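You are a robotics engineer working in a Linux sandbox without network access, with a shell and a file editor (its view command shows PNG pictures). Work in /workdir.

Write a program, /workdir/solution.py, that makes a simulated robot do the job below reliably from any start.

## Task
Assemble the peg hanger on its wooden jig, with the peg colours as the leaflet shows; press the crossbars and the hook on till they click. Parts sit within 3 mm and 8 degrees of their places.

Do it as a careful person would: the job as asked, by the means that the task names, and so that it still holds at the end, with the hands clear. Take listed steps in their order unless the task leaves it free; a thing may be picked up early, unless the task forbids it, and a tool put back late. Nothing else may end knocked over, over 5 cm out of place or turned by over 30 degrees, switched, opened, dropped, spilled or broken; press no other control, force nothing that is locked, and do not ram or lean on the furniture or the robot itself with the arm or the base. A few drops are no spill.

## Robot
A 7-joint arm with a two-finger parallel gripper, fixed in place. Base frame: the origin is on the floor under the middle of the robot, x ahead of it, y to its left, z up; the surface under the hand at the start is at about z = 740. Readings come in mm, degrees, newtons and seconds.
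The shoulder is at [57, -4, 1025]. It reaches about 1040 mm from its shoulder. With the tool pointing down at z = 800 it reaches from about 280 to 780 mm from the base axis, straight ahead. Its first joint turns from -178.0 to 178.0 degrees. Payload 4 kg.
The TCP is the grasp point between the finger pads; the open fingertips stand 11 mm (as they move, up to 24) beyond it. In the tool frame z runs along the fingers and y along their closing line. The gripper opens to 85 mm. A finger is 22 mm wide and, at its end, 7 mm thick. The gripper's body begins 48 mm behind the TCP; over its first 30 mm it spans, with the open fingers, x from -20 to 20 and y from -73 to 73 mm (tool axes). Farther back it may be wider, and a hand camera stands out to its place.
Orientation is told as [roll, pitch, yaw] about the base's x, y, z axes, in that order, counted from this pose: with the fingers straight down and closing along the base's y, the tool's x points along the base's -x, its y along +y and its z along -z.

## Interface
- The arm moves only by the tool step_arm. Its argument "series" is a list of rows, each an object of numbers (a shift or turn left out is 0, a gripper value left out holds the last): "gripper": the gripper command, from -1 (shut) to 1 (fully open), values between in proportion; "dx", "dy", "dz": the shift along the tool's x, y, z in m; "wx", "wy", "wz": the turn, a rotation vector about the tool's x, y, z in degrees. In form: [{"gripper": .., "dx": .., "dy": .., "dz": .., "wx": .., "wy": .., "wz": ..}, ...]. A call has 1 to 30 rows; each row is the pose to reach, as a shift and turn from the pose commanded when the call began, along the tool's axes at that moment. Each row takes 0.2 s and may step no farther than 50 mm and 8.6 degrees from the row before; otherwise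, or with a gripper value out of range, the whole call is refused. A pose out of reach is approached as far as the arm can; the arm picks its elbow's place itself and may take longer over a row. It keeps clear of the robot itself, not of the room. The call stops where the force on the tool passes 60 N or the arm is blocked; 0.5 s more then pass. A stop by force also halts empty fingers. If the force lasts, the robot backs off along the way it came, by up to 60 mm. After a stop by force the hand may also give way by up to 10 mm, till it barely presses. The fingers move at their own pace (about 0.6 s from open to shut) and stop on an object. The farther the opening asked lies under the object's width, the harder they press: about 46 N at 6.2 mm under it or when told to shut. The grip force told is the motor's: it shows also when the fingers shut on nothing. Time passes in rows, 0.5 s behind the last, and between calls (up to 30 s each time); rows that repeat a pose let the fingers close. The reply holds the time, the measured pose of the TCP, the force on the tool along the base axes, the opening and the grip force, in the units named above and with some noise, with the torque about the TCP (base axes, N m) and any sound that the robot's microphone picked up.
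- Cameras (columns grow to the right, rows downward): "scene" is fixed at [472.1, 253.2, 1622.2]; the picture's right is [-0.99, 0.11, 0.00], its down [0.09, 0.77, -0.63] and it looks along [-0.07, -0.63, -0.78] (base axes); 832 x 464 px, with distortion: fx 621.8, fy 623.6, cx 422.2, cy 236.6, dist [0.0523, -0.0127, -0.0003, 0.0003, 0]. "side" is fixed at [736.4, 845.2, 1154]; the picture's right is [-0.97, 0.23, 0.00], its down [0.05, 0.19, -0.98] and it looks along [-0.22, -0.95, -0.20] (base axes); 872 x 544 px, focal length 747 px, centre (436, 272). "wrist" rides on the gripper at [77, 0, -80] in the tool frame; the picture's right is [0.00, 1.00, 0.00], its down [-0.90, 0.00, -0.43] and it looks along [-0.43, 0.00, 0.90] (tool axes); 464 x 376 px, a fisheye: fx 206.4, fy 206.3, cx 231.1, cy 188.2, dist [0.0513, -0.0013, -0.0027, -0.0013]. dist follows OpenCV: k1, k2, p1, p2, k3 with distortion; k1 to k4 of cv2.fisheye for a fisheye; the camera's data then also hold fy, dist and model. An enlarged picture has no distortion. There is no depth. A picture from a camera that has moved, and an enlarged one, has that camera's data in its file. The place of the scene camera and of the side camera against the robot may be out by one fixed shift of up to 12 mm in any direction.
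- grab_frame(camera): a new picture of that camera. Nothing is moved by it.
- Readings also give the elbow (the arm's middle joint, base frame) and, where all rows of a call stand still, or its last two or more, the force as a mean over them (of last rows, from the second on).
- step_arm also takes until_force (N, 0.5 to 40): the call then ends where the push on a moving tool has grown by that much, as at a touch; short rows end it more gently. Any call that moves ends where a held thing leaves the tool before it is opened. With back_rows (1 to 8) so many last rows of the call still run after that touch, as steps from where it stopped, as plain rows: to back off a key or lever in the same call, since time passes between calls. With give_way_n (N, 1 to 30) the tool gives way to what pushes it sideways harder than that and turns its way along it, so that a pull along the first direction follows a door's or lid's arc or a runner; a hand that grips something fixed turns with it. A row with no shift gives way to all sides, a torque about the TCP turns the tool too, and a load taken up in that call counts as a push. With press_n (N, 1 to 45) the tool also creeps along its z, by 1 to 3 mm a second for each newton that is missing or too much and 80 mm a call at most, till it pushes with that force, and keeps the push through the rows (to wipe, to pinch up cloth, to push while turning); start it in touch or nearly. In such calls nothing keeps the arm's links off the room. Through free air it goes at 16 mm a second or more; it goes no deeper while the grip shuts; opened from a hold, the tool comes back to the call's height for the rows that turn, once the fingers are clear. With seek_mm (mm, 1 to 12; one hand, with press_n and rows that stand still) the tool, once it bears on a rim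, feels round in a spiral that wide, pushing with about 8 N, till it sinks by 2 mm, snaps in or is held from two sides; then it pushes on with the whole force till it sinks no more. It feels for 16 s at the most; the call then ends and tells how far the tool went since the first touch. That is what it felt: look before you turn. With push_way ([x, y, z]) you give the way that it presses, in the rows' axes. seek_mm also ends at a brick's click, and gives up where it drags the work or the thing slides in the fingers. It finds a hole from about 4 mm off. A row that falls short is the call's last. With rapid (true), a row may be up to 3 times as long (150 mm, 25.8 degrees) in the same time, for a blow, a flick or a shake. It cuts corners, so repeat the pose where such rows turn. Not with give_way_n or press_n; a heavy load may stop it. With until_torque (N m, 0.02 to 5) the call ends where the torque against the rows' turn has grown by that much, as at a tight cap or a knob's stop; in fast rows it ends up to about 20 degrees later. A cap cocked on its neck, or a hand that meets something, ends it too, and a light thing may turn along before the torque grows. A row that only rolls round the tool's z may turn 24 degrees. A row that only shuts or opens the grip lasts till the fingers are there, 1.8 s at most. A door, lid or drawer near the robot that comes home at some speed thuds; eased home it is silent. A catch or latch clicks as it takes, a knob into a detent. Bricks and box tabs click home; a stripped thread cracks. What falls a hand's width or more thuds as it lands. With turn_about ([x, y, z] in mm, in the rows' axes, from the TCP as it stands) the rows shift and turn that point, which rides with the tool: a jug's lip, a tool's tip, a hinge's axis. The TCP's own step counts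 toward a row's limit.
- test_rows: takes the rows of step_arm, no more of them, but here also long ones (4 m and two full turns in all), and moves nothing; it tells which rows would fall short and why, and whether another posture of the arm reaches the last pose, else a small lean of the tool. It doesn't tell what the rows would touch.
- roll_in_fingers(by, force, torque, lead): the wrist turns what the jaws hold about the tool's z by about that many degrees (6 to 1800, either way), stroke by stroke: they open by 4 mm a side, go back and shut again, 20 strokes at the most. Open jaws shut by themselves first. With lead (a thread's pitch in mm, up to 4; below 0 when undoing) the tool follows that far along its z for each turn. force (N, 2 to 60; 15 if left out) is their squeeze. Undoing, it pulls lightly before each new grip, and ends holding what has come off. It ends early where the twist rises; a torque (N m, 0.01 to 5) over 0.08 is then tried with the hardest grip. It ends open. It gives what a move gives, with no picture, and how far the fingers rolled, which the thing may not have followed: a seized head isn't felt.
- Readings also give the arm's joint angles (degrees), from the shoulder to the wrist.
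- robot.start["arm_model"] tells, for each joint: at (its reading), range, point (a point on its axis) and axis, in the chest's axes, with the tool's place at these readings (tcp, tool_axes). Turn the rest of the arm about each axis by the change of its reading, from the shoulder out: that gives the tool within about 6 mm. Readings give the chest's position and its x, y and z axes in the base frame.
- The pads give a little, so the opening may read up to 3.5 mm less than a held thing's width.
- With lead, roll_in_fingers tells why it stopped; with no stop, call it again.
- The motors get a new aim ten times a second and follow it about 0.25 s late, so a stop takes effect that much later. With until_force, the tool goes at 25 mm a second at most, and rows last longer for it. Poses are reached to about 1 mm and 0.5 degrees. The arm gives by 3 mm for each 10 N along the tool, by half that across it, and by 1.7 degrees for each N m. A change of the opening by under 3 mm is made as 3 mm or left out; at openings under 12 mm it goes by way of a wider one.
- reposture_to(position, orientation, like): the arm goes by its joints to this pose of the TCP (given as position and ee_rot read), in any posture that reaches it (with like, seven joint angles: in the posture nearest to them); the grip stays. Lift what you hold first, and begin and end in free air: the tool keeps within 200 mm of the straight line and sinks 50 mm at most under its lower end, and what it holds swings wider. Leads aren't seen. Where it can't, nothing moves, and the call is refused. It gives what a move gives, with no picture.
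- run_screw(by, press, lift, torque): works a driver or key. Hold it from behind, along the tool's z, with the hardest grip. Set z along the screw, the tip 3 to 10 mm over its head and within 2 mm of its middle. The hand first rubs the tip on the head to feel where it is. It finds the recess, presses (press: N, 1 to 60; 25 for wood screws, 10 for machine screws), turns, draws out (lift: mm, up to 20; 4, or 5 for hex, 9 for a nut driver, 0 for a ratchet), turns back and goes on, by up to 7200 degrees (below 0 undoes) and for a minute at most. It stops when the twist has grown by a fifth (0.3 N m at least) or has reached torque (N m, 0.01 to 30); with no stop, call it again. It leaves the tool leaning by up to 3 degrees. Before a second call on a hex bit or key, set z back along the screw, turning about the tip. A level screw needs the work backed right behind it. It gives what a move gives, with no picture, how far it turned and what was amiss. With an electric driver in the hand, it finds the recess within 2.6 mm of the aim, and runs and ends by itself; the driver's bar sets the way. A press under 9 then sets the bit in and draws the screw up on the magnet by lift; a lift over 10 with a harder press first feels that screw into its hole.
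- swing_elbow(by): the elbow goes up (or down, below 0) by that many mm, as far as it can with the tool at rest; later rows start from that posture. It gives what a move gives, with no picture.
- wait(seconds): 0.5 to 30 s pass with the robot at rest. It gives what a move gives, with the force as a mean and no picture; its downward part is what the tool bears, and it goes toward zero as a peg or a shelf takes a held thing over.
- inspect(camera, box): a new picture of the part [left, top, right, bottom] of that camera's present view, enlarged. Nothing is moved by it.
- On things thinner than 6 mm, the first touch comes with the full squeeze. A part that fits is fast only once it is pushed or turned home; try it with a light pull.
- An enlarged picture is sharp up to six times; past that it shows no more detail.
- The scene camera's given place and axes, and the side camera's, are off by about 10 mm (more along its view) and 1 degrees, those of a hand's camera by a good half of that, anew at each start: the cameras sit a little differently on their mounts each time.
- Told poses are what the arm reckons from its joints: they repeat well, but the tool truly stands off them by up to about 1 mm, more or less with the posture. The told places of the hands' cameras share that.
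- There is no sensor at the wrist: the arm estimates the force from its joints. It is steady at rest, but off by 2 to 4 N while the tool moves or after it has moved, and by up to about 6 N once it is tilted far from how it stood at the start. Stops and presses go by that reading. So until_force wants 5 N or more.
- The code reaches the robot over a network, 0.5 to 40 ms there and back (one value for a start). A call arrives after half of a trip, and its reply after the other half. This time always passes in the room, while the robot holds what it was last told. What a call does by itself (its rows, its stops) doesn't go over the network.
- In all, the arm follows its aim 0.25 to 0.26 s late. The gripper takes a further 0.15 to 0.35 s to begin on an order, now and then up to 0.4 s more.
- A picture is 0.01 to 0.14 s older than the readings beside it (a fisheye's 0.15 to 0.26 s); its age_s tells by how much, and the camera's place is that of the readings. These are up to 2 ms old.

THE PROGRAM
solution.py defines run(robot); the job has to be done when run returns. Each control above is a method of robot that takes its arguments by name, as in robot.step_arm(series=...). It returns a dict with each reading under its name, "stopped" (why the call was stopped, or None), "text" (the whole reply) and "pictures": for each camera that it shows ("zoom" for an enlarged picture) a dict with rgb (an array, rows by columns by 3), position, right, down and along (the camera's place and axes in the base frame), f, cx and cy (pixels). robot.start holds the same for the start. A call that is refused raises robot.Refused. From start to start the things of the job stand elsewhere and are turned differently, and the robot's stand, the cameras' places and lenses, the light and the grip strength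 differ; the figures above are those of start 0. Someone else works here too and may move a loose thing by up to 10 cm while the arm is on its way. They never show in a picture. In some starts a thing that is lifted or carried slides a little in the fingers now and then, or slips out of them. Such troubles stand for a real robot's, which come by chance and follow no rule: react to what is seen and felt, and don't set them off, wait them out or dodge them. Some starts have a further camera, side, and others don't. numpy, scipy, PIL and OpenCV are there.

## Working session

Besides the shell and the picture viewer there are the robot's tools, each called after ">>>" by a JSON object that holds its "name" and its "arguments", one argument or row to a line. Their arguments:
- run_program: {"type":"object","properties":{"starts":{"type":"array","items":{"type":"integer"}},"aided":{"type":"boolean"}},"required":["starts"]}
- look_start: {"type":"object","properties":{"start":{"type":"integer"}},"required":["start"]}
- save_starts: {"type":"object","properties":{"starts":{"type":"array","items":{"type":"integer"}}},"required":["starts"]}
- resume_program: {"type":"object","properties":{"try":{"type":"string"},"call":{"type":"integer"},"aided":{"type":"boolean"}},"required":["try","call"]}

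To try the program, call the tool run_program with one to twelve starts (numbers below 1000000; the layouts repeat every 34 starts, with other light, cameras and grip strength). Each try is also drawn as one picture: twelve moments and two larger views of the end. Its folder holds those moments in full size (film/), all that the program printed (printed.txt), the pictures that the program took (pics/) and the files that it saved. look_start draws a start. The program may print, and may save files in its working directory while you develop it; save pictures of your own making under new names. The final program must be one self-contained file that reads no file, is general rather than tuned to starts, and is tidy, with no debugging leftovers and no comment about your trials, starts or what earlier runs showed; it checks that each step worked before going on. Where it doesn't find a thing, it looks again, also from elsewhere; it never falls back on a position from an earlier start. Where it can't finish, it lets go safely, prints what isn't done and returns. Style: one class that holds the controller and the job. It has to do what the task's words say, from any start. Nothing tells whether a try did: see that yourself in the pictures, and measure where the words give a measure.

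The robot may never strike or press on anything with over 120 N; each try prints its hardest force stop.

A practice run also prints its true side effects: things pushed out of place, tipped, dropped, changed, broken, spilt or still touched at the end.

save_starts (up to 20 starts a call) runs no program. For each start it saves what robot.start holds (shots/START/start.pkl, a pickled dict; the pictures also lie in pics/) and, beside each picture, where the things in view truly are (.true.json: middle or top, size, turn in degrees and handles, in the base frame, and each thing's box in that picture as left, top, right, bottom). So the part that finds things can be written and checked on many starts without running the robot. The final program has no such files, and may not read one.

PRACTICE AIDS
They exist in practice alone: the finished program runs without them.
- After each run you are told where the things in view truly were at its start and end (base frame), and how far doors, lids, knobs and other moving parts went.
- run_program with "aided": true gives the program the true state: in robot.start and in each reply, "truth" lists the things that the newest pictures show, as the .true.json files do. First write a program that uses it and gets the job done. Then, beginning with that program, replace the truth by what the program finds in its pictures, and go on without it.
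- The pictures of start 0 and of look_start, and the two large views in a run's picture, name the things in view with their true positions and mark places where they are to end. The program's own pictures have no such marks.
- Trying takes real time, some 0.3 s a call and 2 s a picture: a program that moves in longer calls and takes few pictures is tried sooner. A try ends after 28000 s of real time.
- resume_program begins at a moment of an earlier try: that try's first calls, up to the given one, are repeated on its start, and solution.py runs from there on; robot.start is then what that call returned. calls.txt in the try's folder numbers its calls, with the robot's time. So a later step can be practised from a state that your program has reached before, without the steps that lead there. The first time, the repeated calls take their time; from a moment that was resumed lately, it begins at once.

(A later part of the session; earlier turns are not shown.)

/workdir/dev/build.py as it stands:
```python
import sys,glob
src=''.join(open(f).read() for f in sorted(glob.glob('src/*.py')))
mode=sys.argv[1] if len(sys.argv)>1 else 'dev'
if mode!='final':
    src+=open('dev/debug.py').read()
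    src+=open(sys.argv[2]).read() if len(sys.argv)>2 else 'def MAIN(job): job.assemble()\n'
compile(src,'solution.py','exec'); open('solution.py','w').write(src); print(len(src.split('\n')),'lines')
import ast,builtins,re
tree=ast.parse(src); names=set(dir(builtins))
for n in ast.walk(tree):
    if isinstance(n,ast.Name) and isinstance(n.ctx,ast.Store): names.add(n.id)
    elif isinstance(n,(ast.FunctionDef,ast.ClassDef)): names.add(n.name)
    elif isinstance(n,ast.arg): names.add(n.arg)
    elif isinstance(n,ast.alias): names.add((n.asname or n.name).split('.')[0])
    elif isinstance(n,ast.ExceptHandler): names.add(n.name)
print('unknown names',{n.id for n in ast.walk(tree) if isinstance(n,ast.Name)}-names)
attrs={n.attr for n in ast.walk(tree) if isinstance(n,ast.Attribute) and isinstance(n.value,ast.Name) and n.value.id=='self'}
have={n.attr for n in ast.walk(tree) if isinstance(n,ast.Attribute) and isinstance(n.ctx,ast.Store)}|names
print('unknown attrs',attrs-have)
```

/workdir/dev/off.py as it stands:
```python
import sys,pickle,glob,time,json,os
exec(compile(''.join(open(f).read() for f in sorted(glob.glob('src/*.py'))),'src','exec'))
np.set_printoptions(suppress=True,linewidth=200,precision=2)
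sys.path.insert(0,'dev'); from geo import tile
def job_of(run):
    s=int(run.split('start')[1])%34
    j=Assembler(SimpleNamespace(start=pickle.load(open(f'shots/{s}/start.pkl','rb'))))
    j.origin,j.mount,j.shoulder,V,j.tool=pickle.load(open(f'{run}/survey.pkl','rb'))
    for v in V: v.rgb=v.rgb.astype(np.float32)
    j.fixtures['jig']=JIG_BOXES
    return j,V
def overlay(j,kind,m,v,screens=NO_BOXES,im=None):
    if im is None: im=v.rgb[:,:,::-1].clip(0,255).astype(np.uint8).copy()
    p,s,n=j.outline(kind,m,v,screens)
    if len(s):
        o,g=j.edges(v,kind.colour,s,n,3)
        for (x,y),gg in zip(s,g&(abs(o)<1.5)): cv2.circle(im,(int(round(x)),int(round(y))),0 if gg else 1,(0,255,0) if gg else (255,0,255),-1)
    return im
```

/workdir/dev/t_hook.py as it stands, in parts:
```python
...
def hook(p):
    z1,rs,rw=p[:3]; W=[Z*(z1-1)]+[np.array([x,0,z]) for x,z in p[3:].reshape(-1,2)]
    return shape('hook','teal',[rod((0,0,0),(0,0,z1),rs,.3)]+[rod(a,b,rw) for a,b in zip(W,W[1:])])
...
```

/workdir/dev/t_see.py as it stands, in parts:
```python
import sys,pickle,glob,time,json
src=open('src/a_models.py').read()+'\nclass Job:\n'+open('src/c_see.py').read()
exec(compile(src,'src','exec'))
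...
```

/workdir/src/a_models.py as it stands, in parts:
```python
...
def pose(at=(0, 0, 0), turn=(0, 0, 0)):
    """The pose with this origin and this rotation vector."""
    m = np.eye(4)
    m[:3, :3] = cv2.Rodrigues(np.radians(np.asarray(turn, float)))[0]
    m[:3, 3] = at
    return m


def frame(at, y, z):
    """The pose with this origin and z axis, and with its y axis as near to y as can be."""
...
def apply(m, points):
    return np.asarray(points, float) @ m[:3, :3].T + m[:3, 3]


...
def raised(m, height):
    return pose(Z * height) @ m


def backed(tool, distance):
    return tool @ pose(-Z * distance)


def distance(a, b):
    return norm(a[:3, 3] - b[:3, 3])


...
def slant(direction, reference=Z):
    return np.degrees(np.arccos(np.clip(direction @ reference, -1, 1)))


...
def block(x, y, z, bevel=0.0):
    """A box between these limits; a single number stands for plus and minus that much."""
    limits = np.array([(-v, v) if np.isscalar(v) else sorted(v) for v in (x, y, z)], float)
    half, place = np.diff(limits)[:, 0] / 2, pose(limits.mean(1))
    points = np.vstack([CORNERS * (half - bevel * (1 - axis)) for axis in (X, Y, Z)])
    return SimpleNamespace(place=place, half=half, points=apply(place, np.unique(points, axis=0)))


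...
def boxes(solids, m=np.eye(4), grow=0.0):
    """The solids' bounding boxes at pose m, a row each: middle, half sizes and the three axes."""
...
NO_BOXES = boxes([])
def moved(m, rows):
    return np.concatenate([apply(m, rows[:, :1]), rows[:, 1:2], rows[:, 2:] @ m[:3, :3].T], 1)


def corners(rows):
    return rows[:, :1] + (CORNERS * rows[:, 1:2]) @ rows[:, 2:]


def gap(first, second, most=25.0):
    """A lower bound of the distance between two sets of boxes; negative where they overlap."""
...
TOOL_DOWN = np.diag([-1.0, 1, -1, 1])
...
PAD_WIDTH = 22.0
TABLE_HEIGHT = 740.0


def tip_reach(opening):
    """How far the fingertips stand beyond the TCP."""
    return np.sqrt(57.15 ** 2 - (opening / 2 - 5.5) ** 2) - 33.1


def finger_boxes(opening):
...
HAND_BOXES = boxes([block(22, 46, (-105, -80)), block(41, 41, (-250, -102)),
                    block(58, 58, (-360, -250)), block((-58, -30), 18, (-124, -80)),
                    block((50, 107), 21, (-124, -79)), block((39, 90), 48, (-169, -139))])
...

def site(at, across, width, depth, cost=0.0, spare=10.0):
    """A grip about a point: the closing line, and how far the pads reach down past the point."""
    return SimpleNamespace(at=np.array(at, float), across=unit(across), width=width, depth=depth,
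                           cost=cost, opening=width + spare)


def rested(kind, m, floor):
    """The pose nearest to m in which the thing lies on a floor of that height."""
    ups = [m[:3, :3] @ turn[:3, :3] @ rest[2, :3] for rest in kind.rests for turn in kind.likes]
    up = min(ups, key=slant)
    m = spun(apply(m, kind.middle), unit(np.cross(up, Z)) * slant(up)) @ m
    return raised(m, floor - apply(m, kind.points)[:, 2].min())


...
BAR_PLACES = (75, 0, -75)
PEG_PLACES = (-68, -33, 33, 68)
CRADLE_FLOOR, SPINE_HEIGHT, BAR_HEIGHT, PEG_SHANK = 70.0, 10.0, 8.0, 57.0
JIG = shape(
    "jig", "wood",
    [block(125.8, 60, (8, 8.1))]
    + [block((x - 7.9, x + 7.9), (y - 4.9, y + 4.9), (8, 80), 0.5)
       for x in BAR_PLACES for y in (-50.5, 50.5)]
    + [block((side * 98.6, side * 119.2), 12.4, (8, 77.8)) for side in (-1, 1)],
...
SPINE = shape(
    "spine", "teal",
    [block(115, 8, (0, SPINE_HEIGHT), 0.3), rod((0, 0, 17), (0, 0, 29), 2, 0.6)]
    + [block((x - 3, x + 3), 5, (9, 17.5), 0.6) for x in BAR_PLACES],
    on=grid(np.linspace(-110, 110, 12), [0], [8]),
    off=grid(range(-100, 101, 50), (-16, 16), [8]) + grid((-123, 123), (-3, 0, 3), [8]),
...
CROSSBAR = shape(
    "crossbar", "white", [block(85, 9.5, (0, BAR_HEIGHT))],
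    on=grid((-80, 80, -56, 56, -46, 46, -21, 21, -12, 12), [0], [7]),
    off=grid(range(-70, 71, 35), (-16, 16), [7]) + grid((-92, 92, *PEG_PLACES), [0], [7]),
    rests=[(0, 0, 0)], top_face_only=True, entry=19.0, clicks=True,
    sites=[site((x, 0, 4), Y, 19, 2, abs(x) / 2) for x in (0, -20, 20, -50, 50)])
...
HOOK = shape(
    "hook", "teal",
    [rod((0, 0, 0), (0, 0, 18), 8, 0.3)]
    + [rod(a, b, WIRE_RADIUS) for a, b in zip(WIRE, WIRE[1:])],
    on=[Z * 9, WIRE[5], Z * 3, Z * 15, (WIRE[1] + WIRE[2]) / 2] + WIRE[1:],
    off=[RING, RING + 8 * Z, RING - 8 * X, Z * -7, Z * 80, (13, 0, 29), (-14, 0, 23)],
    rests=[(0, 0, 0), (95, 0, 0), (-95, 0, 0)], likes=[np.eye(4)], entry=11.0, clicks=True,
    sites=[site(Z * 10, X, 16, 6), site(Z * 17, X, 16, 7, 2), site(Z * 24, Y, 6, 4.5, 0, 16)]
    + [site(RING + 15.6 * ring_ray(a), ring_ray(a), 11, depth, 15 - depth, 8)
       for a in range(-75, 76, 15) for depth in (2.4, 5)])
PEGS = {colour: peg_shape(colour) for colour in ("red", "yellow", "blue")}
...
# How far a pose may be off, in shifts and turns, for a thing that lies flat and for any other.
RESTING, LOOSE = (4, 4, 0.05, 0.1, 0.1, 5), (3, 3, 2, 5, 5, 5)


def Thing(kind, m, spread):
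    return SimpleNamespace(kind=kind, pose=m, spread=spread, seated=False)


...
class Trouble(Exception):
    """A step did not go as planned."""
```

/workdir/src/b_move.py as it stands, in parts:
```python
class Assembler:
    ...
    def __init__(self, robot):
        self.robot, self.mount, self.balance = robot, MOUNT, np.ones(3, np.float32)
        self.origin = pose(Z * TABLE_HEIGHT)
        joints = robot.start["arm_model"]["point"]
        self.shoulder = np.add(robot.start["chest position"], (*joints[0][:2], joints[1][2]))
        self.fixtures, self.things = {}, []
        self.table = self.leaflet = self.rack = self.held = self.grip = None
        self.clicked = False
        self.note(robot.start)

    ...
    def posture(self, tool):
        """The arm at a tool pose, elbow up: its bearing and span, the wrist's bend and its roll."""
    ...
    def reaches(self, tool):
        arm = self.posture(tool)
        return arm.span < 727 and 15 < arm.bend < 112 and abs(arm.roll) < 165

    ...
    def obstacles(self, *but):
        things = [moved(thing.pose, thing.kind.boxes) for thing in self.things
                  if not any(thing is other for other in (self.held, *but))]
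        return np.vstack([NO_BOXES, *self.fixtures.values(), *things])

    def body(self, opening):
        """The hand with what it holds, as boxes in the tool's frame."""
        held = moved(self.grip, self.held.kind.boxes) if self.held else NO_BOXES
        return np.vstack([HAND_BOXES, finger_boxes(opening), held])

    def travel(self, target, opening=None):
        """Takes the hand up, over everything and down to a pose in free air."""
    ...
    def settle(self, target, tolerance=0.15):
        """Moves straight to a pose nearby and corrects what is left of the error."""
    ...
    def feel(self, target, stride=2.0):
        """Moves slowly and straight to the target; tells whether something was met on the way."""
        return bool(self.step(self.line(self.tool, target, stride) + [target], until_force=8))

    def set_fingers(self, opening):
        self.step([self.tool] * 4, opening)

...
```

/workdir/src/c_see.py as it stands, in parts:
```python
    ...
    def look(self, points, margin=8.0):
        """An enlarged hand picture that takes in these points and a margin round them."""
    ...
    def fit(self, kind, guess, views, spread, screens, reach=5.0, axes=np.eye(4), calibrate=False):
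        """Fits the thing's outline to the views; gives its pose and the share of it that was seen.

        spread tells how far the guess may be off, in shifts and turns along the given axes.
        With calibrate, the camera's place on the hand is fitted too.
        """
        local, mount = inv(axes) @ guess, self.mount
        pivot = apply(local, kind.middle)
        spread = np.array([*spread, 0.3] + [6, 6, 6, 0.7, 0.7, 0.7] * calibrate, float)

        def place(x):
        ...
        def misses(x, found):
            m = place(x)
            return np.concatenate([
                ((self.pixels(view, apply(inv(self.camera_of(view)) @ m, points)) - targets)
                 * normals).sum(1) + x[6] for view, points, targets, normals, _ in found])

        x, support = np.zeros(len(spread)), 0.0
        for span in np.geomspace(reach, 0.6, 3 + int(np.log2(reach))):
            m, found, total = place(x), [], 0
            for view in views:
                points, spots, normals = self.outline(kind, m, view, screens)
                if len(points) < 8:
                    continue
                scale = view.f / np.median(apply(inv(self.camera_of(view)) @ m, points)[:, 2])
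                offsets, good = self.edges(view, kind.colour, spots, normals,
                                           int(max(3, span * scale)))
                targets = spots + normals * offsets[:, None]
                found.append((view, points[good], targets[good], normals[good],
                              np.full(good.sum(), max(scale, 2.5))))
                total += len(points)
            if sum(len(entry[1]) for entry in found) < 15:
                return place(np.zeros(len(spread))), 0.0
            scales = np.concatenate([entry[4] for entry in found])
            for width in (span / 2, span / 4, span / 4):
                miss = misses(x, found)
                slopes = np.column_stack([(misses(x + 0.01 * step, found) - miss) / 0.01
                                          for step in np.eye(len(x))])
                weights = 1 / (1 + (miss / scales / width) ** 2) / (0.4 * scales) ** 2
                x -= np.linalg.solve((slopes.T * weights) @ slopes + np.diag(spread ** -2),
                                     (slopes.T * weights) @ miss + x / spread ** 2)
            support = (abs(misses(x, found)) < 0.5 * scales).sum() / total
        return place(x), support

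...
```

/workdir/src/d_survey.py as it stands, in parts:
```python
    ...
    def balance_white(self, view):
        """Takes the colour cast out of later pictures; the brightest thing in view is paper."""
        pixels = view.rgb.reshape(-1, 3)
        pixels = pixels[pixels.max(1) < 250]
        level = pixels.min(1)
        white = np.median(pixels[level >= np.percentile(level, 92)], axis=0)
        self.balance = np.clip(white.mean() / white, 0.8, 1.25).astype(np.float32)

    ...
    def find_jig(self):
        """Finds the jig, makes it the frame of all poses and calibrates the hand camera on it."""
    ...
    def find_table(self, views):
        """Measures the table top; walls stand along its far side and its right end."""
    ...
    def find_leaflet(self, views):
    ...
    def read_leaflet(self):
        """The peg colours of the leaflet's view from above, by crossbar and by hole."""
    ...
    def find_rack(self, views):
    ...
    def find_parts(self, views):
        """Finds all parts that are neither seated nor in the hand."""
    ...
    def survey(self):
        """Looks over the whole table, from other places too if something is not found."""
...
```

```bash
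cd /workdir; cat > src/e_plan.py <<'E'

    # ------------------------------------------------------------------------------ planning

    def strain(self, tool, opening, obstacles, own):
        """What speaks against bringing the hand to a pose; infinite where it cannot be done."""
        way = [tool, backed(tool, HOVER), raised(tool, 45)]
        if slant(tool[:3, 2], -Z) > 56 or not all(self.reaches(m) for m in way):
            return np.inf
        fingers = finger_boxes(opening)
        hand = np.vstack([fingers, HAND_BOXES + np.outer([0, 1, 0, 0, 0], (4, 4, 4))])
        if corners(moved(tool, hand))[..., 2].min() < 0.2 or gap(moved(tool, fingers), own, 1) < 0.5:
            return np.inf
        room = 6.0
        for m in way + [backed(tool, 15), backed(tool, 35), raised(tool, 20)]:
            room = min(room, gap(moved(m, hand), obstacles, 6))
            if room < 0.2:
                return np.inf
        arm = self.posture(tool)
        return (4 * (6 - room) + 0.3 * max(0, arm.span - 670) + 0.2 * max(0, abs(arm.roll) - 125)
                + 0.5 * max(0, 40 - arm.bend))

    def plans(self, thing, m, targets):
        """For each target that can be had, the best grip to take the thing there from m."""
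        kind, obstacles, grips = thing.kind, self.obstacles(thing), []
        for site, side, tilt in itertools.product(kind.sites, (1, -1), TILTS):
            if abs(m[2, :3] @ site.across) < 0.35:
                grip = SimpleNamespace(site=site, side=side, tilt=tilt)
                tool = gripping(m, grip)
                grip.hold = inv(tool) @ m
                grip.cost = (site.cost + 0.3 * abs(tilt)
                             + self.strain(tool, site.opening, obstacles, moved(m, kind.boxes)))
                grips.append(grip)
        grips.sort(key=lambda grip: grip.cost)
        plans = []
        for target, handicap in targets:
            best = SimpleNamespace(cost=np.inf)
            for grip in grips:
                if grip.cost + handicap >= best.cost:
                    break
                cost = grip.cost + handicap + self.strain(
                    target @ inv(grip.hold), grip.site.width + RELEASE, obstacles, NO_BOXES)
                if cost < best.cost:
                    best = SimpleNamespace(**{**vars(grip), "cost": cost, "target": target})
            plans += [best] * bool(best.cost < np.inf)
        return sorted(plans, key=lambda plan: plan.cost)

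    def stopovers(self, thing, rest):
        """Poses in free places of the table, each with a handicap for the lack of room."""
        kind = thing.kind
        obstacles = np.vstack([self.obstacles(thing), boxes([block(135, 95, (0, 100))])])
        low, high = self.table[0] + 40, self.table[1] - 40
        spots = []
        for x, y in itertools.product(*(np.arange(b, a, -20) for a, b in zip(low, high))):
            room = gap(boxes([block(1, 1, (0, 150))], pose((x, y, 0))), obstacles, 110)
            span = self.posture(pose((x, y, 60)) @ TOOL_DOWN).span
            spots.append((0.2 * (110 - room) + 0.2 * abs(span - 580) * (span > 580), x, y))
        chosen, targets = [], []
        for handicap, x, y in sorted(spots):
            if len(targets) > 36 or any(np.hypot(x - a, y - b) < 70 for a, b in chosen):
                continue
            chosen.append((x, y))
            for yaw in range(0, 360, 30):
                m = rested(kind, pose((x, y, 0), Z * yaw) @ rest @ pose(-kind.middle), 0)
                points = apply(m, kind.points)[:, :2]
                if (points > low - 30).all() and (points < high + 30).all() \
                        and gap(moved(m, kind.boxes), obstacles) > 14:
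                    targets.append((m, handicap))
        return targets

    def detour(self, thing, m, seats, rests):
        """A move to a free place of the table from which the thing can go on to its seat."""
        for number, rest in enumerate(rests):
            for plan in self.plans(thing, m, self.stopovers(thing, rest))[:6]:
                if self.plans(thing, plan.target, seats) \
                        or self.detour(thing, plan.target, seats, rests[:min(number, 1)]):
                    return plan
        return None
E
cat > src/f_handle.py <<'E'

    # ------------------------------------------------------------------------------ handling

    def measure(self, thing, spread, reach=5.0):
        """The thing's pose as seen from where the hand is now."""
        view = self.look(apply(thing.pose, thing.kind.points))
        screens = np.vstack([self.obstacles(thing), moved(self.tool, self.body(self.opening))])
        m, support = self.fit(thing.kind, thing.pose, [view], spread, screens, reach)
        if support < 0.4:
            raise Trouble(f"the {thing.kind.name} is not where it should be")
        return m

    def check_hold(self):
        if not -4.5 < self.opening - self.held_width < 3:
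            name, self.held = self.held.kind.name, None
            raise Trouble(f"the {name} is not in the fingers")

    def measure_grip(self):
        """Looks how the held thing sits in the fingers now."""
        self.check_hold()
        kind, expected = self.held.kind, self.tool @ self.grip
        view = self.look(apply(expected, kind.points), 12)
        m, support = self.fit(kind, expected, [view], IN_FINGERS, NO_BOXES, 6, self.tool)
        if support < 0.4:
            raise Trouble(f"the {kind.name} has shifted in the fingers")
        self.grip = inv(self.tool) @ m

    def pick(self, thing, plan):
        kind, site = thing.kind, plan.site
        self.travel(backed(gripping(thing.pose, plan), HOVER), site.opening)
        thing.pose = self.measure(thing, thing.spread)
        tool = gripping(thing.pose, plan)
        self.settle(backed(tool, HOVER - 5), 0.4)
        floors = np.vstack([self.obstacles(thing), boxes([block(900, 900, (-10, 0))])])
        fingers = finger_boxes(site.width + 1)
        spare = next((d for d in (0.5, 1.0, 1.5)
                      if gap(moved(backed(tool, -d), fingers), floors, 1) < 0), None)
        met = self.feel(backed(tool, 8), 5)
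        if not met:
            self.settle(backed(tool, 6), 0.3)
            met = self.feel(tool if spare is None else backed(tool, -spare - 3.5), 1.5)
        short = (inv(self.tool) @ tool)[2, 3]
        if met and short > 3:
            raise Trouble(f"the fingers met something near the {kind.name}")
        if met:
            tool = backed(tool, short + 0.4 + tip_reach(site.width) - tip_reach(site.opening))
        self.settle(tool, 0.3)
        self.set_fingers(0)
        self.held, self.held_width = thing, site.width
        self.grip = inv(self.tool) @ thing.pose
        self.grip[1, 3] -= apply(self.grip, site.at)[1]
        self.check_hold()
        self.settle(raised(self.tool, 40), 2)
        self.check_hold()

    def let_go(self):
        """Opens the fingers a little and backs away from the held thing."""
        self.held.pose, self.held = self.tool @ self.grip, None
        self.set_fingers(self.held_width + RELEASE)
        self.settle(backed(self.tool, 12), 1)
        self.settle(backed(self.tool, HOVER - 12), 2)

    def set_down(self, target):
        """Sets the held thing down on the table."""
        thing = self.held
        self.travel(raised(target, 30) @ inv(self.grip))
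        self.measure_grip()
        self.settle(raised(target, 6) @ inv(self.grip), 0.4)
        if self.feel(raised(target, -4) @ inv(self.grip), 1.0):
            self.settle(raised(self.tool, 0.4), 0.3)
        self.check_hold()
        self.let_go()
        thing.pose, thing.spread = rested(thing.kind, thing.pose, 0), RESTING

    def press(self):
        """Pushes down harder and harder till a click is heard or the force allowed is used up."""
        start, rest, pushed = self.tool, self.push, 0.0
        while not self.clicked and self.push - rest < 50 and pushed < 36:
            pushed += 2.5
            if self.step([raised(self.tool, -1.25)] + [raised(self.tool, -2.5)] * 2):
                return
        self.step([raised(self.tool, pushed - (start[2, 3] - self.tool[2, 3]))] * 2)

    def press_home(self, thing):
        """Presses a thing on with the fingertips, one on each side of the tenon or pin."""
        place = thing.pose @ pose(Z * thing.kind.shoulder)
        tools = [backed(frame(place[:3, 3], side * place[:3, 1], -Z), tip_reach(10))
                 for side in (1, -1)]
        tool = min(tools, key=lambda m: abs(self.posture(m).roll))
        self.travel(backed(tool, HOVER), 10)
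        self.settle(backed(tool, HOVER))
        self.feel(backed(tool, 12), 5)
        self.feel(backed(tool, -3), 1.5)
        self.press()
        self.settle(backed(tool, HOVER), 2)

    def insert(self, step, seat):
        """Brings the held thing into its seat, aiming anew each time that it meets a rim."""
        kind = step.kind
        self.travel(raised(seat, kind.entry + 10) @ inv(self.grip))
        for miss in ((0, 0), (0, 0), (0.9, 0), (-0.9, 0), (0, 0.9), (0, -0.9)):
            self.settle(raised(seat, kind.entry + 10) @ inv(self.grip), 0.3)
            self.measure_grip()
            base = self.measure(step.base, (1.5, 1.5, 0.05, 0.1, 0.1, 1), 3)
            target = pose((*miss, 0)) @ base @ inv(step.base.pose) @ seat
            self.settle(raised(target, kind.entry + 3) @ inv(self.grip))
            self.clicked = False
            if not self.feel(raised(target, kind.entry - 5) @ inv(self.grip), 1.2):
                if not self.feel(raised(target, min(kind.entry - 6, 9)) @ inv(self.grip), 5):
                    self.feel(raised(target, -1.5) @ inv(self.grip), 1.2)
            self.check_hold()
            if (self.tool @ self.grip)[2, 3] - target[2, 3] < 4.5:
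                return
        raise Trouble(f"the {kind.name} does not go into its seat")

    # ------------------------------------------------------------------------------ the job

    def steps(self, colours):
        """The leaflet's steps: the kind of part, its seat and the step that it builds on."""
        def step(kind, seat, on):
            return SimpleNamespace(kind=kind, seat=seat, on=on, thing=None)

        jig = SimpleNamespace(thing=Thing(JIG, np.eye(4), RESTING))
        spine = step(SPINE, pose(Z * CRADLE_FLOOR), jig)
        level = CRADLE_FLOOR + SPINE_HEIGHT
        bars = {x: step(CROSSBAR, pose((x, 0, level), Z * 90), spine) for x in BAR_PLACES}
        pegs = [step(kind, pose((x, y, level + BAR_HEIGHT - PEG_SHANK)), bars[x])
                for (x, y), kind in colours.items()]
        return [spine, *bars.values(), *pegs, step(HOOK, pose(Z * (level + BAR_HEIGHT)), spine)]

    @staticmethod
    def seats(step):
        return [(step.seat @ turn, 0) for turn in step.kind.likes]

    def move_aside(self, thing, seats):
        plan = self.detour(thing, thing.pose, seats, thing.kind.rests)
        if plan is None:
            raise Trouble(f"there is no way to take the {thing.kind.name}")
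        self.pick(thing, plan)
        self.set_down(plan.target)

    def do(self, step):
        kind, seats = step.kind, self.seats(step)
        step.base = step.on.thing
        for _ in range(4):
            loose = [thing for thing in self.things if thing.kind is kind and not thing.seated]
            if not loose:
                raise Trouble(f"no {kind.name} is to be found")
            ways = [(plan, thing) for thing in loose
                    for plan in self.plans(thing, thing.pose, seats)]
            if ways:
                break
            self.move_aside(loose[0], seats)
        else:
            raise Trouble(f"the {kind.name} cannot be turned the right way")
        plan, thing = min(ways, key=lambda way: way[0].cost)
        self.pick(thing, plan)
        self.insert(step, plan.target)
        if kind.clicks:
            self.press()
        self.let_go()
        thing.pose = plan.target
        if kind.clicks and not self.clicked:
            self.press_home(thing)
        m = self.measure(thing, (0.5, 0.5, 3, 1, 1, 3))
        if distance(m, plan.target) > 2.2 or (kind.clicks and not self.clicked):
            raise Trouble(f"the {kind.name} is not home")
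        thing.seated, step.thing = True, thing

    def assemble(self):
        self.find_jig()
        self.survey()
        steps = self.steps(self.read_leaflet())
        for step in steps:
            self.do(step)
E
python - <<'E'
s=open('src/a_models.py').read()
s=s.replace('''TABLE_HEIGHT = 740.0
''','''TABLE_HEIGHT = 740.0
HOVER, RELEASE = 70.0, 8.0
TILTS = (0, 10, -10, 20, -20, 32, -32, 42, -42, 48, -48)
''')
s=s.replace('''def rested(kind''','''def gripping(m, grip):
    """The tool pose for a grip on a thing at m: a site, either way round, leaning by some tilt."""
    site, tilt = grip.site, np.radians(max(abs(grip.tilt), 0.01))
    sign = -1 if grip.tilt < 0 else 1
    upright = frame(apply(m, site.at), m[:3, :3] @ site.across * grip.side, -Z)
    chord = min(site.depth / (np.sin(tilt) * np.cos(tilt)), PAD_WIDTH / np.cos(tilt))
    corner = (-sign * (chord / 2 - site.depth * np.tan(tilt)), 0, site.depth)
    return (upright @ pose(corner, Y * grip.tilt)
            @ pose((sign * PAD_WIDTH / 2, 0, -tip_reach(site.width))))


def rested(kind''')
s=s.replace('''RESTING, LOOSE = (4, 4, 0.05, 0.1, 0.1, 5), (3, 3, 2, 5, 5, 5)
''','''RESTING, LOOSE = (4, 4, 0.05, 0.1, 0.1, 5), (3, 3, 2, 5, 5, 5)
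IN_FINGERS = (3, 0.5, 0.7, 0.7, 2, 0.7)
''')
s=s.replace('entry=19.0, clicks=True,','entry=19.0, clicks=True, shoulder=BAR_HEIGHT,').replace('entry=11.0, clicks=True,','entry=11.0, clicks=True,\n    shoulder=18.0,')
open('src/a_models.py','w').write(s)
s=open('src/c_see.py').read()
s=s.replace('''m, found, total = place(x), [], 0''','''m, found, total = place(x), [], np.eye(2)''')
s=s.replace('''                total += len(points)
''','''                total += normals.T @ normals
''')
s=s.replace('''            support = (abs(misses(x, found)) < 0.5 * scales).sum() / total
''','''            borne = np.vstack([entry[3] for entry in found])[abs(misses(x, found)) < 0.5 * scales]
            support = np.linalg.eigvals(inv(total) @ borne.T @ borne).real.min()
''')
s=s.replace('''gives its pose and the share of it that was seen.
''','''gives its pose and how well they bear it out.

        That support is the share of the outline that lies on edges, in the weakest direction.''')
open('src/c_see.py','w').write(s)
s=open('src/b_move.py').read()
s=s.replace('''        self.clicked = False
        self.note''','''        self.clicked, self.held_width = False, 0.0
        self.note''')
s=s.replace('''        return np.vstack([NO_BOXES, *self.fixtures.values(), *things])''','''        return np.vstack([NO_BOXES, *self.fixtures.values(), *things])''')
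open('src/b_move.py','w').write(s)
E
cat > dev/t_plan.py <<'E'
exec(open('dev/off.py').read())
def desc(p): return 'NONE' if not p else f"at{p.site.at.round()} ax{p.site.across.round(1)} s{p.side} t{p.tilt} c{p.cost:.0f} -> {p.target[:3,3].round()} z{p.target[:3,2].round(1)}"
if __name__=='__main__':
  for r in sorted(glob.glob(sys.argv[1])):
    j,V=job_of(r)
    if r<'runs/013':
        j.balance_white(V[4])
        for v in V: v.rgb*=j.balance
    j.find_table(V); j.find_leaflet(V); j.find_rack(V); j.find_parts(V); print(r,len(j.things))
    steps=j.steps({(x,y):k for x,k in zip(BAR_PLACES,PEGS.values()) for y in PEG_PLACES})
    for st in steps:
        t=time.time(); loose=[x for x in j.things if x.kind is st.kind and not x.seated]
        for _ in range(4):
            ways=[(p,x) for x in loose for p in j.plans(x,x.pose,j.seats(st))]
            if ways: break
            p=j.detour(loose[0],loose[0].pose,j.seats(st),st.kind.rests); print('    detour',desc(p))
            if not p: break
            loose[0].pose=p.target
        if not ways: print('  FAIL',st.kind.name); x=loose[0]; x.pose=st.seat; x.seated=True; continue
        p,x=min(ways,key=lambda w:w[0].cost); x.pose=p.target; x.seated=True
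        if 'peg' not in st.kind.name or p.tilt: print('  ',st.kind.name,desc(p),round(time.time()-t,1))
E
python dev/t_plan.py 'runs/01[12]*'
```

```text
runs/011_start3 17
   spine at[0. 0. 5.] ax[0. 1. 0.] s1 t32 c10 -> [ 0.  0. 70.] z[0. 0. 1.] 0.1
   crossbar at[0. 0. 4.] ax[0. 1. 0.] s1 t0 c14 -> [75.  0. 80.] z[0. 0. 1.] 0.5
   crossbar at[20.  0.  4.] ax[0. 1. 0.] s1 t10 c15 -> [ 0.  0. 80.] z[0. 0. 1.] 0.3
   crossbar at[20.  0.  4.] ax[0. 1. 0.] s1 t10 c21 -> [-75.   0.  80.] z[0. 0. 1.] 0.2
   red peg at[ 0.  0. 62.] ax[0. 1. 0.] s-1 t10 c22 -> [ 75. -68.  31.] z[0. 0. 1.] 0.4
    detour at[-4.  0. 67.] ax[-0.3  0.   1. ] s-1 t0 c19 -> [216. 132.  10.] z[ 1.  -0.  -0.1]
    detour at[14.  0. 59.] ax[0.9 0.  0.5] s-1 t48 c28 -> [252. 132.  -0.] z[0. 0. 1.]
   hook at[ 0.  0. 24.] ax[0. 1. 0.] s1 t0 c0 -> [ 0.  0. 88.] z[0. 0. 1.] 8.2
runs/012_start0 17
   spine at[0. 0. 5.] ax[0. 1. 0.] s1 t10 c3 -> [ 0.  0. 70.] z[0. 0. 1.] 0.1
   crossbar at[0. 0. 4.] ax[0. 1. 0.] s-1 t0 c14 -> [75.  0. 80.] z[0. 0. 1.] 0.6
   crossbar at[-20.   0.   4.] ax[0. 1. 0.] s-1 t-10 c13 -> [ 0.  0. 80.] z[0. 0. 1.] 0.4
   crossbar at[0. 0. 4.] ax[0. 1. 0.] s-1 t0 c28 -> [-75.   0.  80.] z[0. 0. 1.] 0.2
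    detour at[ 0.  0. 17.] ax[1. 0. 0.] s1 t-42 c31 -> [312.  52.  -0.] z[0. 0. 1.]
   hook at[ 0.  0. 24.] ax[0. 1. 0.] s-1 t0 c0 -> [ 0.  0. 88.] z[0. 0. 1.] 1.3
runs/012_start16 17
   spine at[0. 0. 5.] ax[0. 1. 0.] s1 t10 c3 -> [ 0.  0. 70.] z[0. 0. 1.] 0.2
   crossbar at[0. 0. 4.] ax[0. 1. 0.] s1 t0 c14 -> [75.  0. 80.] z[0. 0. 1.] 0.3
   crossbar at[-20.   0.   4.] ax[0. 1. 0.] s1 t10 c13 -> [ 0.  0. 80.] z[0. 0. 1.] 0.2
   crossbar at[50.  0.  4.] ax[0. 1. 0.] s-1 t10 c35 -> [-75.   0.  80.] z[0. 0. 1.] 0.1
   red peg at[ 0.  0. 62.] ax[1. 0. 0.] s-1 t10 c32 -> [ 75. -68.  31.] z[0. 0. 1.] 0.2
   red peg at[ 0.  0. 62.] ax[0. 1. 0.] s1 t20 c23 -> [75. 68. 31.] z[0. 0. 1.] 0.1
   yellow peg at[ 0.  0. 62.] ax[1. 0. 0.] s-1 t10 c31 -> [  0. -68.  31.] z[0. 0. 1.] 0.2
   yellow peg at[ 0.  0. 62.] ax[0. 1. 0.] s1 t20 c21 -> [ 0. 68. 31.] z[0. 0. 1.] 0.1
   blue peg at[ 0.  0. 62.] ax[1. 0. 0.] s-1 t10 c29 -> [-75. -68.  31.] z[0. 0. 1.] 0.3
   blue peg at[ 0.  0. 62.] ax[0. 1. 0.] s1 t10 c18 -> [-75.  68.  31.] z[0. 0. 1.] 0.1
    detour at[ 8.  0. 65.] ax[0.5 0.  0.9] s1 t42 c28 -> [283. 114.  10.] z[-0.9  0.5 -0.1]
    detour at[ 0.  0. 17.] ax[1. 0. 0.] s1 t-42 c21 -> [252. 132.  -0.] z[0. 0. 1.]
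   hook at[ 0.  0. 24.] ax[0. 1. 0.] s1 t0 c0 -> [ 0.  0. 88.] z[0. 0. 1.] 7.6
runs/012_start25 17
   spine at[0. 0. 5.] ax[0. 1. 0.] s1 t10 c3 -> [ 0.  0. 70.] z[0. 0. 1.] 0.2
   crossbar at[0. 0. 4.] ax[0. 1. 0.] s-1 t0 c14 -> [75.  0. 80.] z[0. 0. 1.] 0.5
   crossbar at[20.  0.  4.] ax[0. 1. 0.] s1 t-10 c15 -> [ 0.  0. 80.] z[0. 0. 1.] 0.3
   crossbar at[20.  0.  4.] ax[0. 1. 0.] s1 t10 c24 -> [-75.   0.  80.] z[0. 0. 1.] 0.1
    detour at[ 0.  0. 17.] ax[1. 0. 0.] s-1 t-10 c5 -> [252.  -4.  10.] z[ 0.   1.  -0.1]
    detour at[ 0.  0. 17.] ax[1. 0. 0.] s1 t-42 c22 -> [312.  72.  -0.] z[0. 0. 1.]
   hook at[ 0.  0. 24.] ax[0. 1. 0.] s1 t0 c0 -> [ 0.  0. 88.] z[0. 0. 1.] 7.1
runs/012_start27 17
   spine at[0. 0. 5.] ax[0. 1. 0.] s1 t32 c15 -> [ 0.  0. 70.] z[0. 0. 1.] 0.1
   crossbar at[0. 0. 4.] ax[0. 1. 0.] s-1 t0 c14 -> [75.  0. 80.] z[0. 0. 1.] 0.4
   crossbar at[-20.   0.   4.] ax[0. 1. 0.] s1 t10 c13 -> [ 0.  0. 80.] z[0. 0. 1.] 0.3
   crossbar at[20.  0.  4.] ax[0. 1. 0.] s1 t10 c17 -> [-75.   0.  80.] z[0. 0. 1.] 0.1
   red peg at[ 0.  0. 62.] ax[1. 0. 0.] s-1 t10 c34 -> [ 75. -68.  31.] z[0. 0. 1.] 0.3
   yellow peg at[ 0.  0. 62.] ax[1. 0. 0.] s-1 t10 c31 -> [  0. -68.  31.] z[0. 0. 1.] 0.2
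   blue peg at[ 0.  0. 62.] ax[1. 0. 0.] s-1 t10 c28 -> [-75. -68.  31.] z[0. 0. 1.] 0.2
    detour NONE
  FAIL hook
```

```bash
cd /workdir; python - <<'E'
s=open('src/e_plan.py').read()
a=s.index('        room = 6.0'); b=s.index('    def plans')
s=s[:a]+'''        rooms = []
        for m in way + [backed(tool, d) for d in (4, 15, 35)] + [raised(tool, 20)]:
            rooms.append(gap(moved(m, hand), obstacles, 5))
            if rooms[-1] < 0.2:
                return np.inf
        arm = self.posture(tool)
        return (5 * (5 - min(rooms[1:])) + 0.3 * max(0, arm.span - 695)
                + 0.2 * max(0, abs(arm.roll) - 125) + 0.5 * max(0, 40 - arm.bend))

'''+s[b:]
s=s.replace('if abs(m[2, :3] @ site.across) < 0.35:','if abs(m[2, :3] @ site.across) < 0.35 and abs(tilt) <= site.most_tilt:').replace('0.3 * abs(tilt)','0.5 * abs(tilt)')
open('src/e_plan.py','w').write(s)
s=open('src/a_models.py').read()
s=s.replace('cost=0.0, spare=10.0):','cost=0.0, spare=10.0, most_tilt=90):').replace('cost=cost, opening=width + spare)','cost=cost, opening=width + spare, most_tilt=most_tilt)').replace('15 - depth, 8)','20 - depth, 8, 32)')
open('src/a_models.py','w').write(s)
s=open('src/f_handle.py').read()
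s=s.replace('''        for step in steps:
            self.do(step)
''','''        for hook in [thing for thing in self.things if thing.kind is HOOK]:
            if gap(moved(hook.pose, HOOK.boxes), boxes([block(125, 90, (0, 100))])) < 25:
                self.move_aside(hook, self.seats(steps[-1]))
        for step in steps:
            self.do(step)
''')
open('src/f_handle.py','w').write(s)
s=open('dev/t_plan.py').read()
s=s.replace('''    for st in steps:''','''    for h in [x for x in j.things if x.kind is HOOK]:
        if gap(moved(h.pose, HOOK.boxes), boxes([block(125, 90, (0, 100))])) < 25:
            p=j.detour(h,h.pose,j.seats(steps[-1]),HOOK.rests); print('    early',desc(p))
            if p: h.pose=p.target
    for st in steps:''').replace("if 'peg' not in st.kind.name or p.tilt:","if p.cost>4:")
open('dev/t_plan.py','w').write(s)
E
python dev/t_plan.py 'runs/01[12]*'; python dev/build.py
```

```text
runs/011_start3 17
    early at[-4.  0. 67.] ax[-0.3  0.   1. ] s1 t0 c33 -> [343. 114.  10.] z[-0.9  0.5 -0.1]
   spine at[0. 0. 5.] ax[0. 1. 0.] s1 t20 c10 -> [ 0.  0. 70.] z[0. 0. 1.] 0.2
   crossbar at[0. 0. 4.] ax[0. 1. 0.] s1 t10 c8 -> [-75.   0.  80.] z[0. 0. 1.] 0.1
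    detour at[ 0.  0. 17.] ax[1. 0. 0.] s1 t-42 c32 -> [252. 132.  -0.] z[0. 0. 1.]
runs/012_start0 17
   crossbar at[0. 0. 4.] ax[0. 1. 0.] s-1 t0 c11 -> [-75.   0.  80.] z[0. 0. 1.] 0.2
    detour at[ 0.  0. 17.] ax[1. 0. 0.] s1 t-42 c36 -> [312.  52.  -0.] z[0. 0. 1.]
runs/012_start16 17
   crossbar at[50.  0.  4.] ax[0. 1. 0.] s-1 t10 c31 -> [-75.   0.  80.] z[0. 0. 1.] 0.1
   red peg at[ 0.  0. 62.] ax[1. 0. 0.] s-1 t10 c15 -> [ 75. -68.  31.] z[0. 0. 1.] 0.3
   red peg at[ 0.  0. 62.] ax[0. 1. 0.] s1 t10 c8 -> [75. 68. 31.] z[0. 0. 1.] 0.1
   yellow peg at[ 0.  0. 62.] ax[1. 0. 0.] s-1 t10 c15 -> [  0. -68.  31.] z[0. 0. 1.] 0.3
   yellow peg at[ 0.  0. 62.] ax[0. 1. 0.] s-1 t0 c4 -> [ 0. 68. 31.] z[0. 0. 1.] 0.1
   blue peg at[ 0.  0. 62.] ax[1. 0. 0.] s-1 t10 c15 -> [-75. -68.  31.] z[0. 0. 1.] 0.3
    detour at[ 8.  0. 65.] ax[0.5 0.  0.9] s-1 t-32 c34 -> [283. 114.  10.] z[-0.9  0.5 -0.1]
    detour at[ 0.  0. 17.] ax[1. 0. 0.] s1 t-42 c29 -> [252. 132.  -0.] z[0. 0. 1.]
runs/012_start25 17
   crossbar at[0. 0. 4.] ax[0. 1. 0.] s-1 t-10 c15 -> [ 0.  0. 80.] z[0. 0. 1.] 0.4
   crossbar at[20.  0.  4.] ax[0. 1. 0.] s1 t0 c19 -> [-75.   0.  80.] z[0. 0. 1.] 0.1
    detour at[ 0.  0. 10.] ax[1. 0. 0.] s-1 t0 c3 -> [252.  -4.  10.] z[ 0.   1.  -0.1]
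    detour at[ 0.  0. 17.] ax[1. 0. 0.] s1 t-42 c30 -> [312.  72.  -0.] z[0. 0. 1.]
runs/012_start27 17
    early NONE
   spine at[50.  0.  5.] ax[0. 1. 0.] s1 t20 c16 -> [ 0.  0. 70.] z[0. 0. 1.] 0.1
   crossbar at[0. 0. 4.] ax[0. 1. 0.] s1 t10 c5 -> [-75.   0.  80.] z[0. 0. 1.] 0.1
   red peg at[ 0.  0. 62.] ax[1. 0. 0.] s-1 t10 c15 -> [ 75. -68.  31.] z[0. 0. 1.] 0.3
   yellow peg at[ 0.  0. 62.] ax[1. 0. 0.] s-1 t10 c15 -> [  0. -68.  31.] z[0. 0. 1.] 0.2
   blue peg at[ 0.  0. 62.] ax[1. 0. 0.] s-1 t10 c15 -> [-75. -68.  31.] z[0. 0. 1.] 0.2
    detour NONE
  FAIL hook
1229 lines
unknown names set()
unknown attrs set()
```

>>> {"name": "run_program", "arguments": {
  "starts": [0]
}}

```text
start 0: the program ran to its end; ended at 189 s after 149 calls; force stops 0; side effects: none; picture: runs/013_start0/film.png
truly, at the start (base frame, mm): hanger spine middle [721.0, -228.0, 754.0], turned 172.0 degrees; red peg middle [202.0, -555.0, 779.0], turned -135.0 degrees; red peg middle [202.0, -498.0, 779.0], turned -135.0 degrees; red peg middle [173.0, -640.0, 779.0], turned -135.0 degrees; red peg middle [173.0, -583.0, 779.0], turned -135.0 degrees; yellow peg middle [117.0, -583.0, 779.0], turned -135.0 degrees; yellow peg middle [258.0, -555.0, 779.0], turned -135.0 degrees; yellow peg middle [173.0, -527.0, 779.0], turned -135.0 degrees; yellow peg middle [202.0, -612.0, 779.0], turned -135.0 degrees; blue peg middle [230.0, -583.0, 779.0], turned -135.0 degrees; blue peg middle [145.0, -555.0, 779.0], turned -135.0 degrees; blue peg middle [230.0, -527.0, 779.0], turned -135.0 degrees; blue peg middle [145.0, -612.0, 779.0], turned -135.0 degrees; white crossbar middle [339.0, -333.0, 744.0], turned -34.0 degrees; white crossbar middle [493.0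, -238.0, 744.0], turned -155.0 degrees; white crossbar middle [598.0, -254.0, 744.0], turned -135.0 degrees
truly, at the end (base frame, mm): hanger spine middle [397.0, -432.0, 824.0], turned 45.0 degrees; red peg middle [202.0, -555.0, 779.0], turned -135.0 degrees; red peg middle [202.0, -498.0, 779.0], turned -135.0 degrees; red peg middle [173.0, -640.0, 779.0], turned -135.0 degrees; red peg middle [173.0, -583.0, 779.0], turned -135.0 degrees; yellow peg middle [117.0, -583.0, 779.0], turned -135.0 degrees; yellow peg middle [258.0, -555.0, 779.0], turned -135.0 degrees; yellow peg middle [173.0, -527.0, 779.0], turned -135.0 degrees; yellow peg middle [202.0, -612.0, 779.0], turned -135.0 degrees; blue peg middle [230.0, -583.0, 779.0], turned -135.0 degrees; blue peg middle [145.0, -555.0, 779.0], turned -135.0 degrees; blue peg middle [230.0, -527.0, 779.0], turned -135.0 degrees; blue peg middle [145.0, -612.0, 779.0], turned -135.0 degrees; white crossbar middle [339.0, -333.0, 744.0], turned -34.0 degrees; white crossbar middle [493.0, -238.0, 744.0], turned -155.0 degrees; white crossbar middle [449.0, -378.0, 824.0], turned -136.0 degrees
Traceback (most recent call last):
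  File "solution.py", line 1225, in run
    try: MAIN(job)
         ~~~~^^^^^
  File "solution.py", line 1228, in MAIN
    def MAIN(job): job.assemble()
                   ~~~~~~~~~~~~^^
  File "solution.py", line 1176, in assemble
    self.do(step)
    ~~~~~~~^^^^^^
  File "solution.py", line 1165, in do
    raise Trouble(f"the {kind.name} is not home")
<run_path>.Trouble: the crossbar is not home

calls 149 cpu 7 clock 188.7
```

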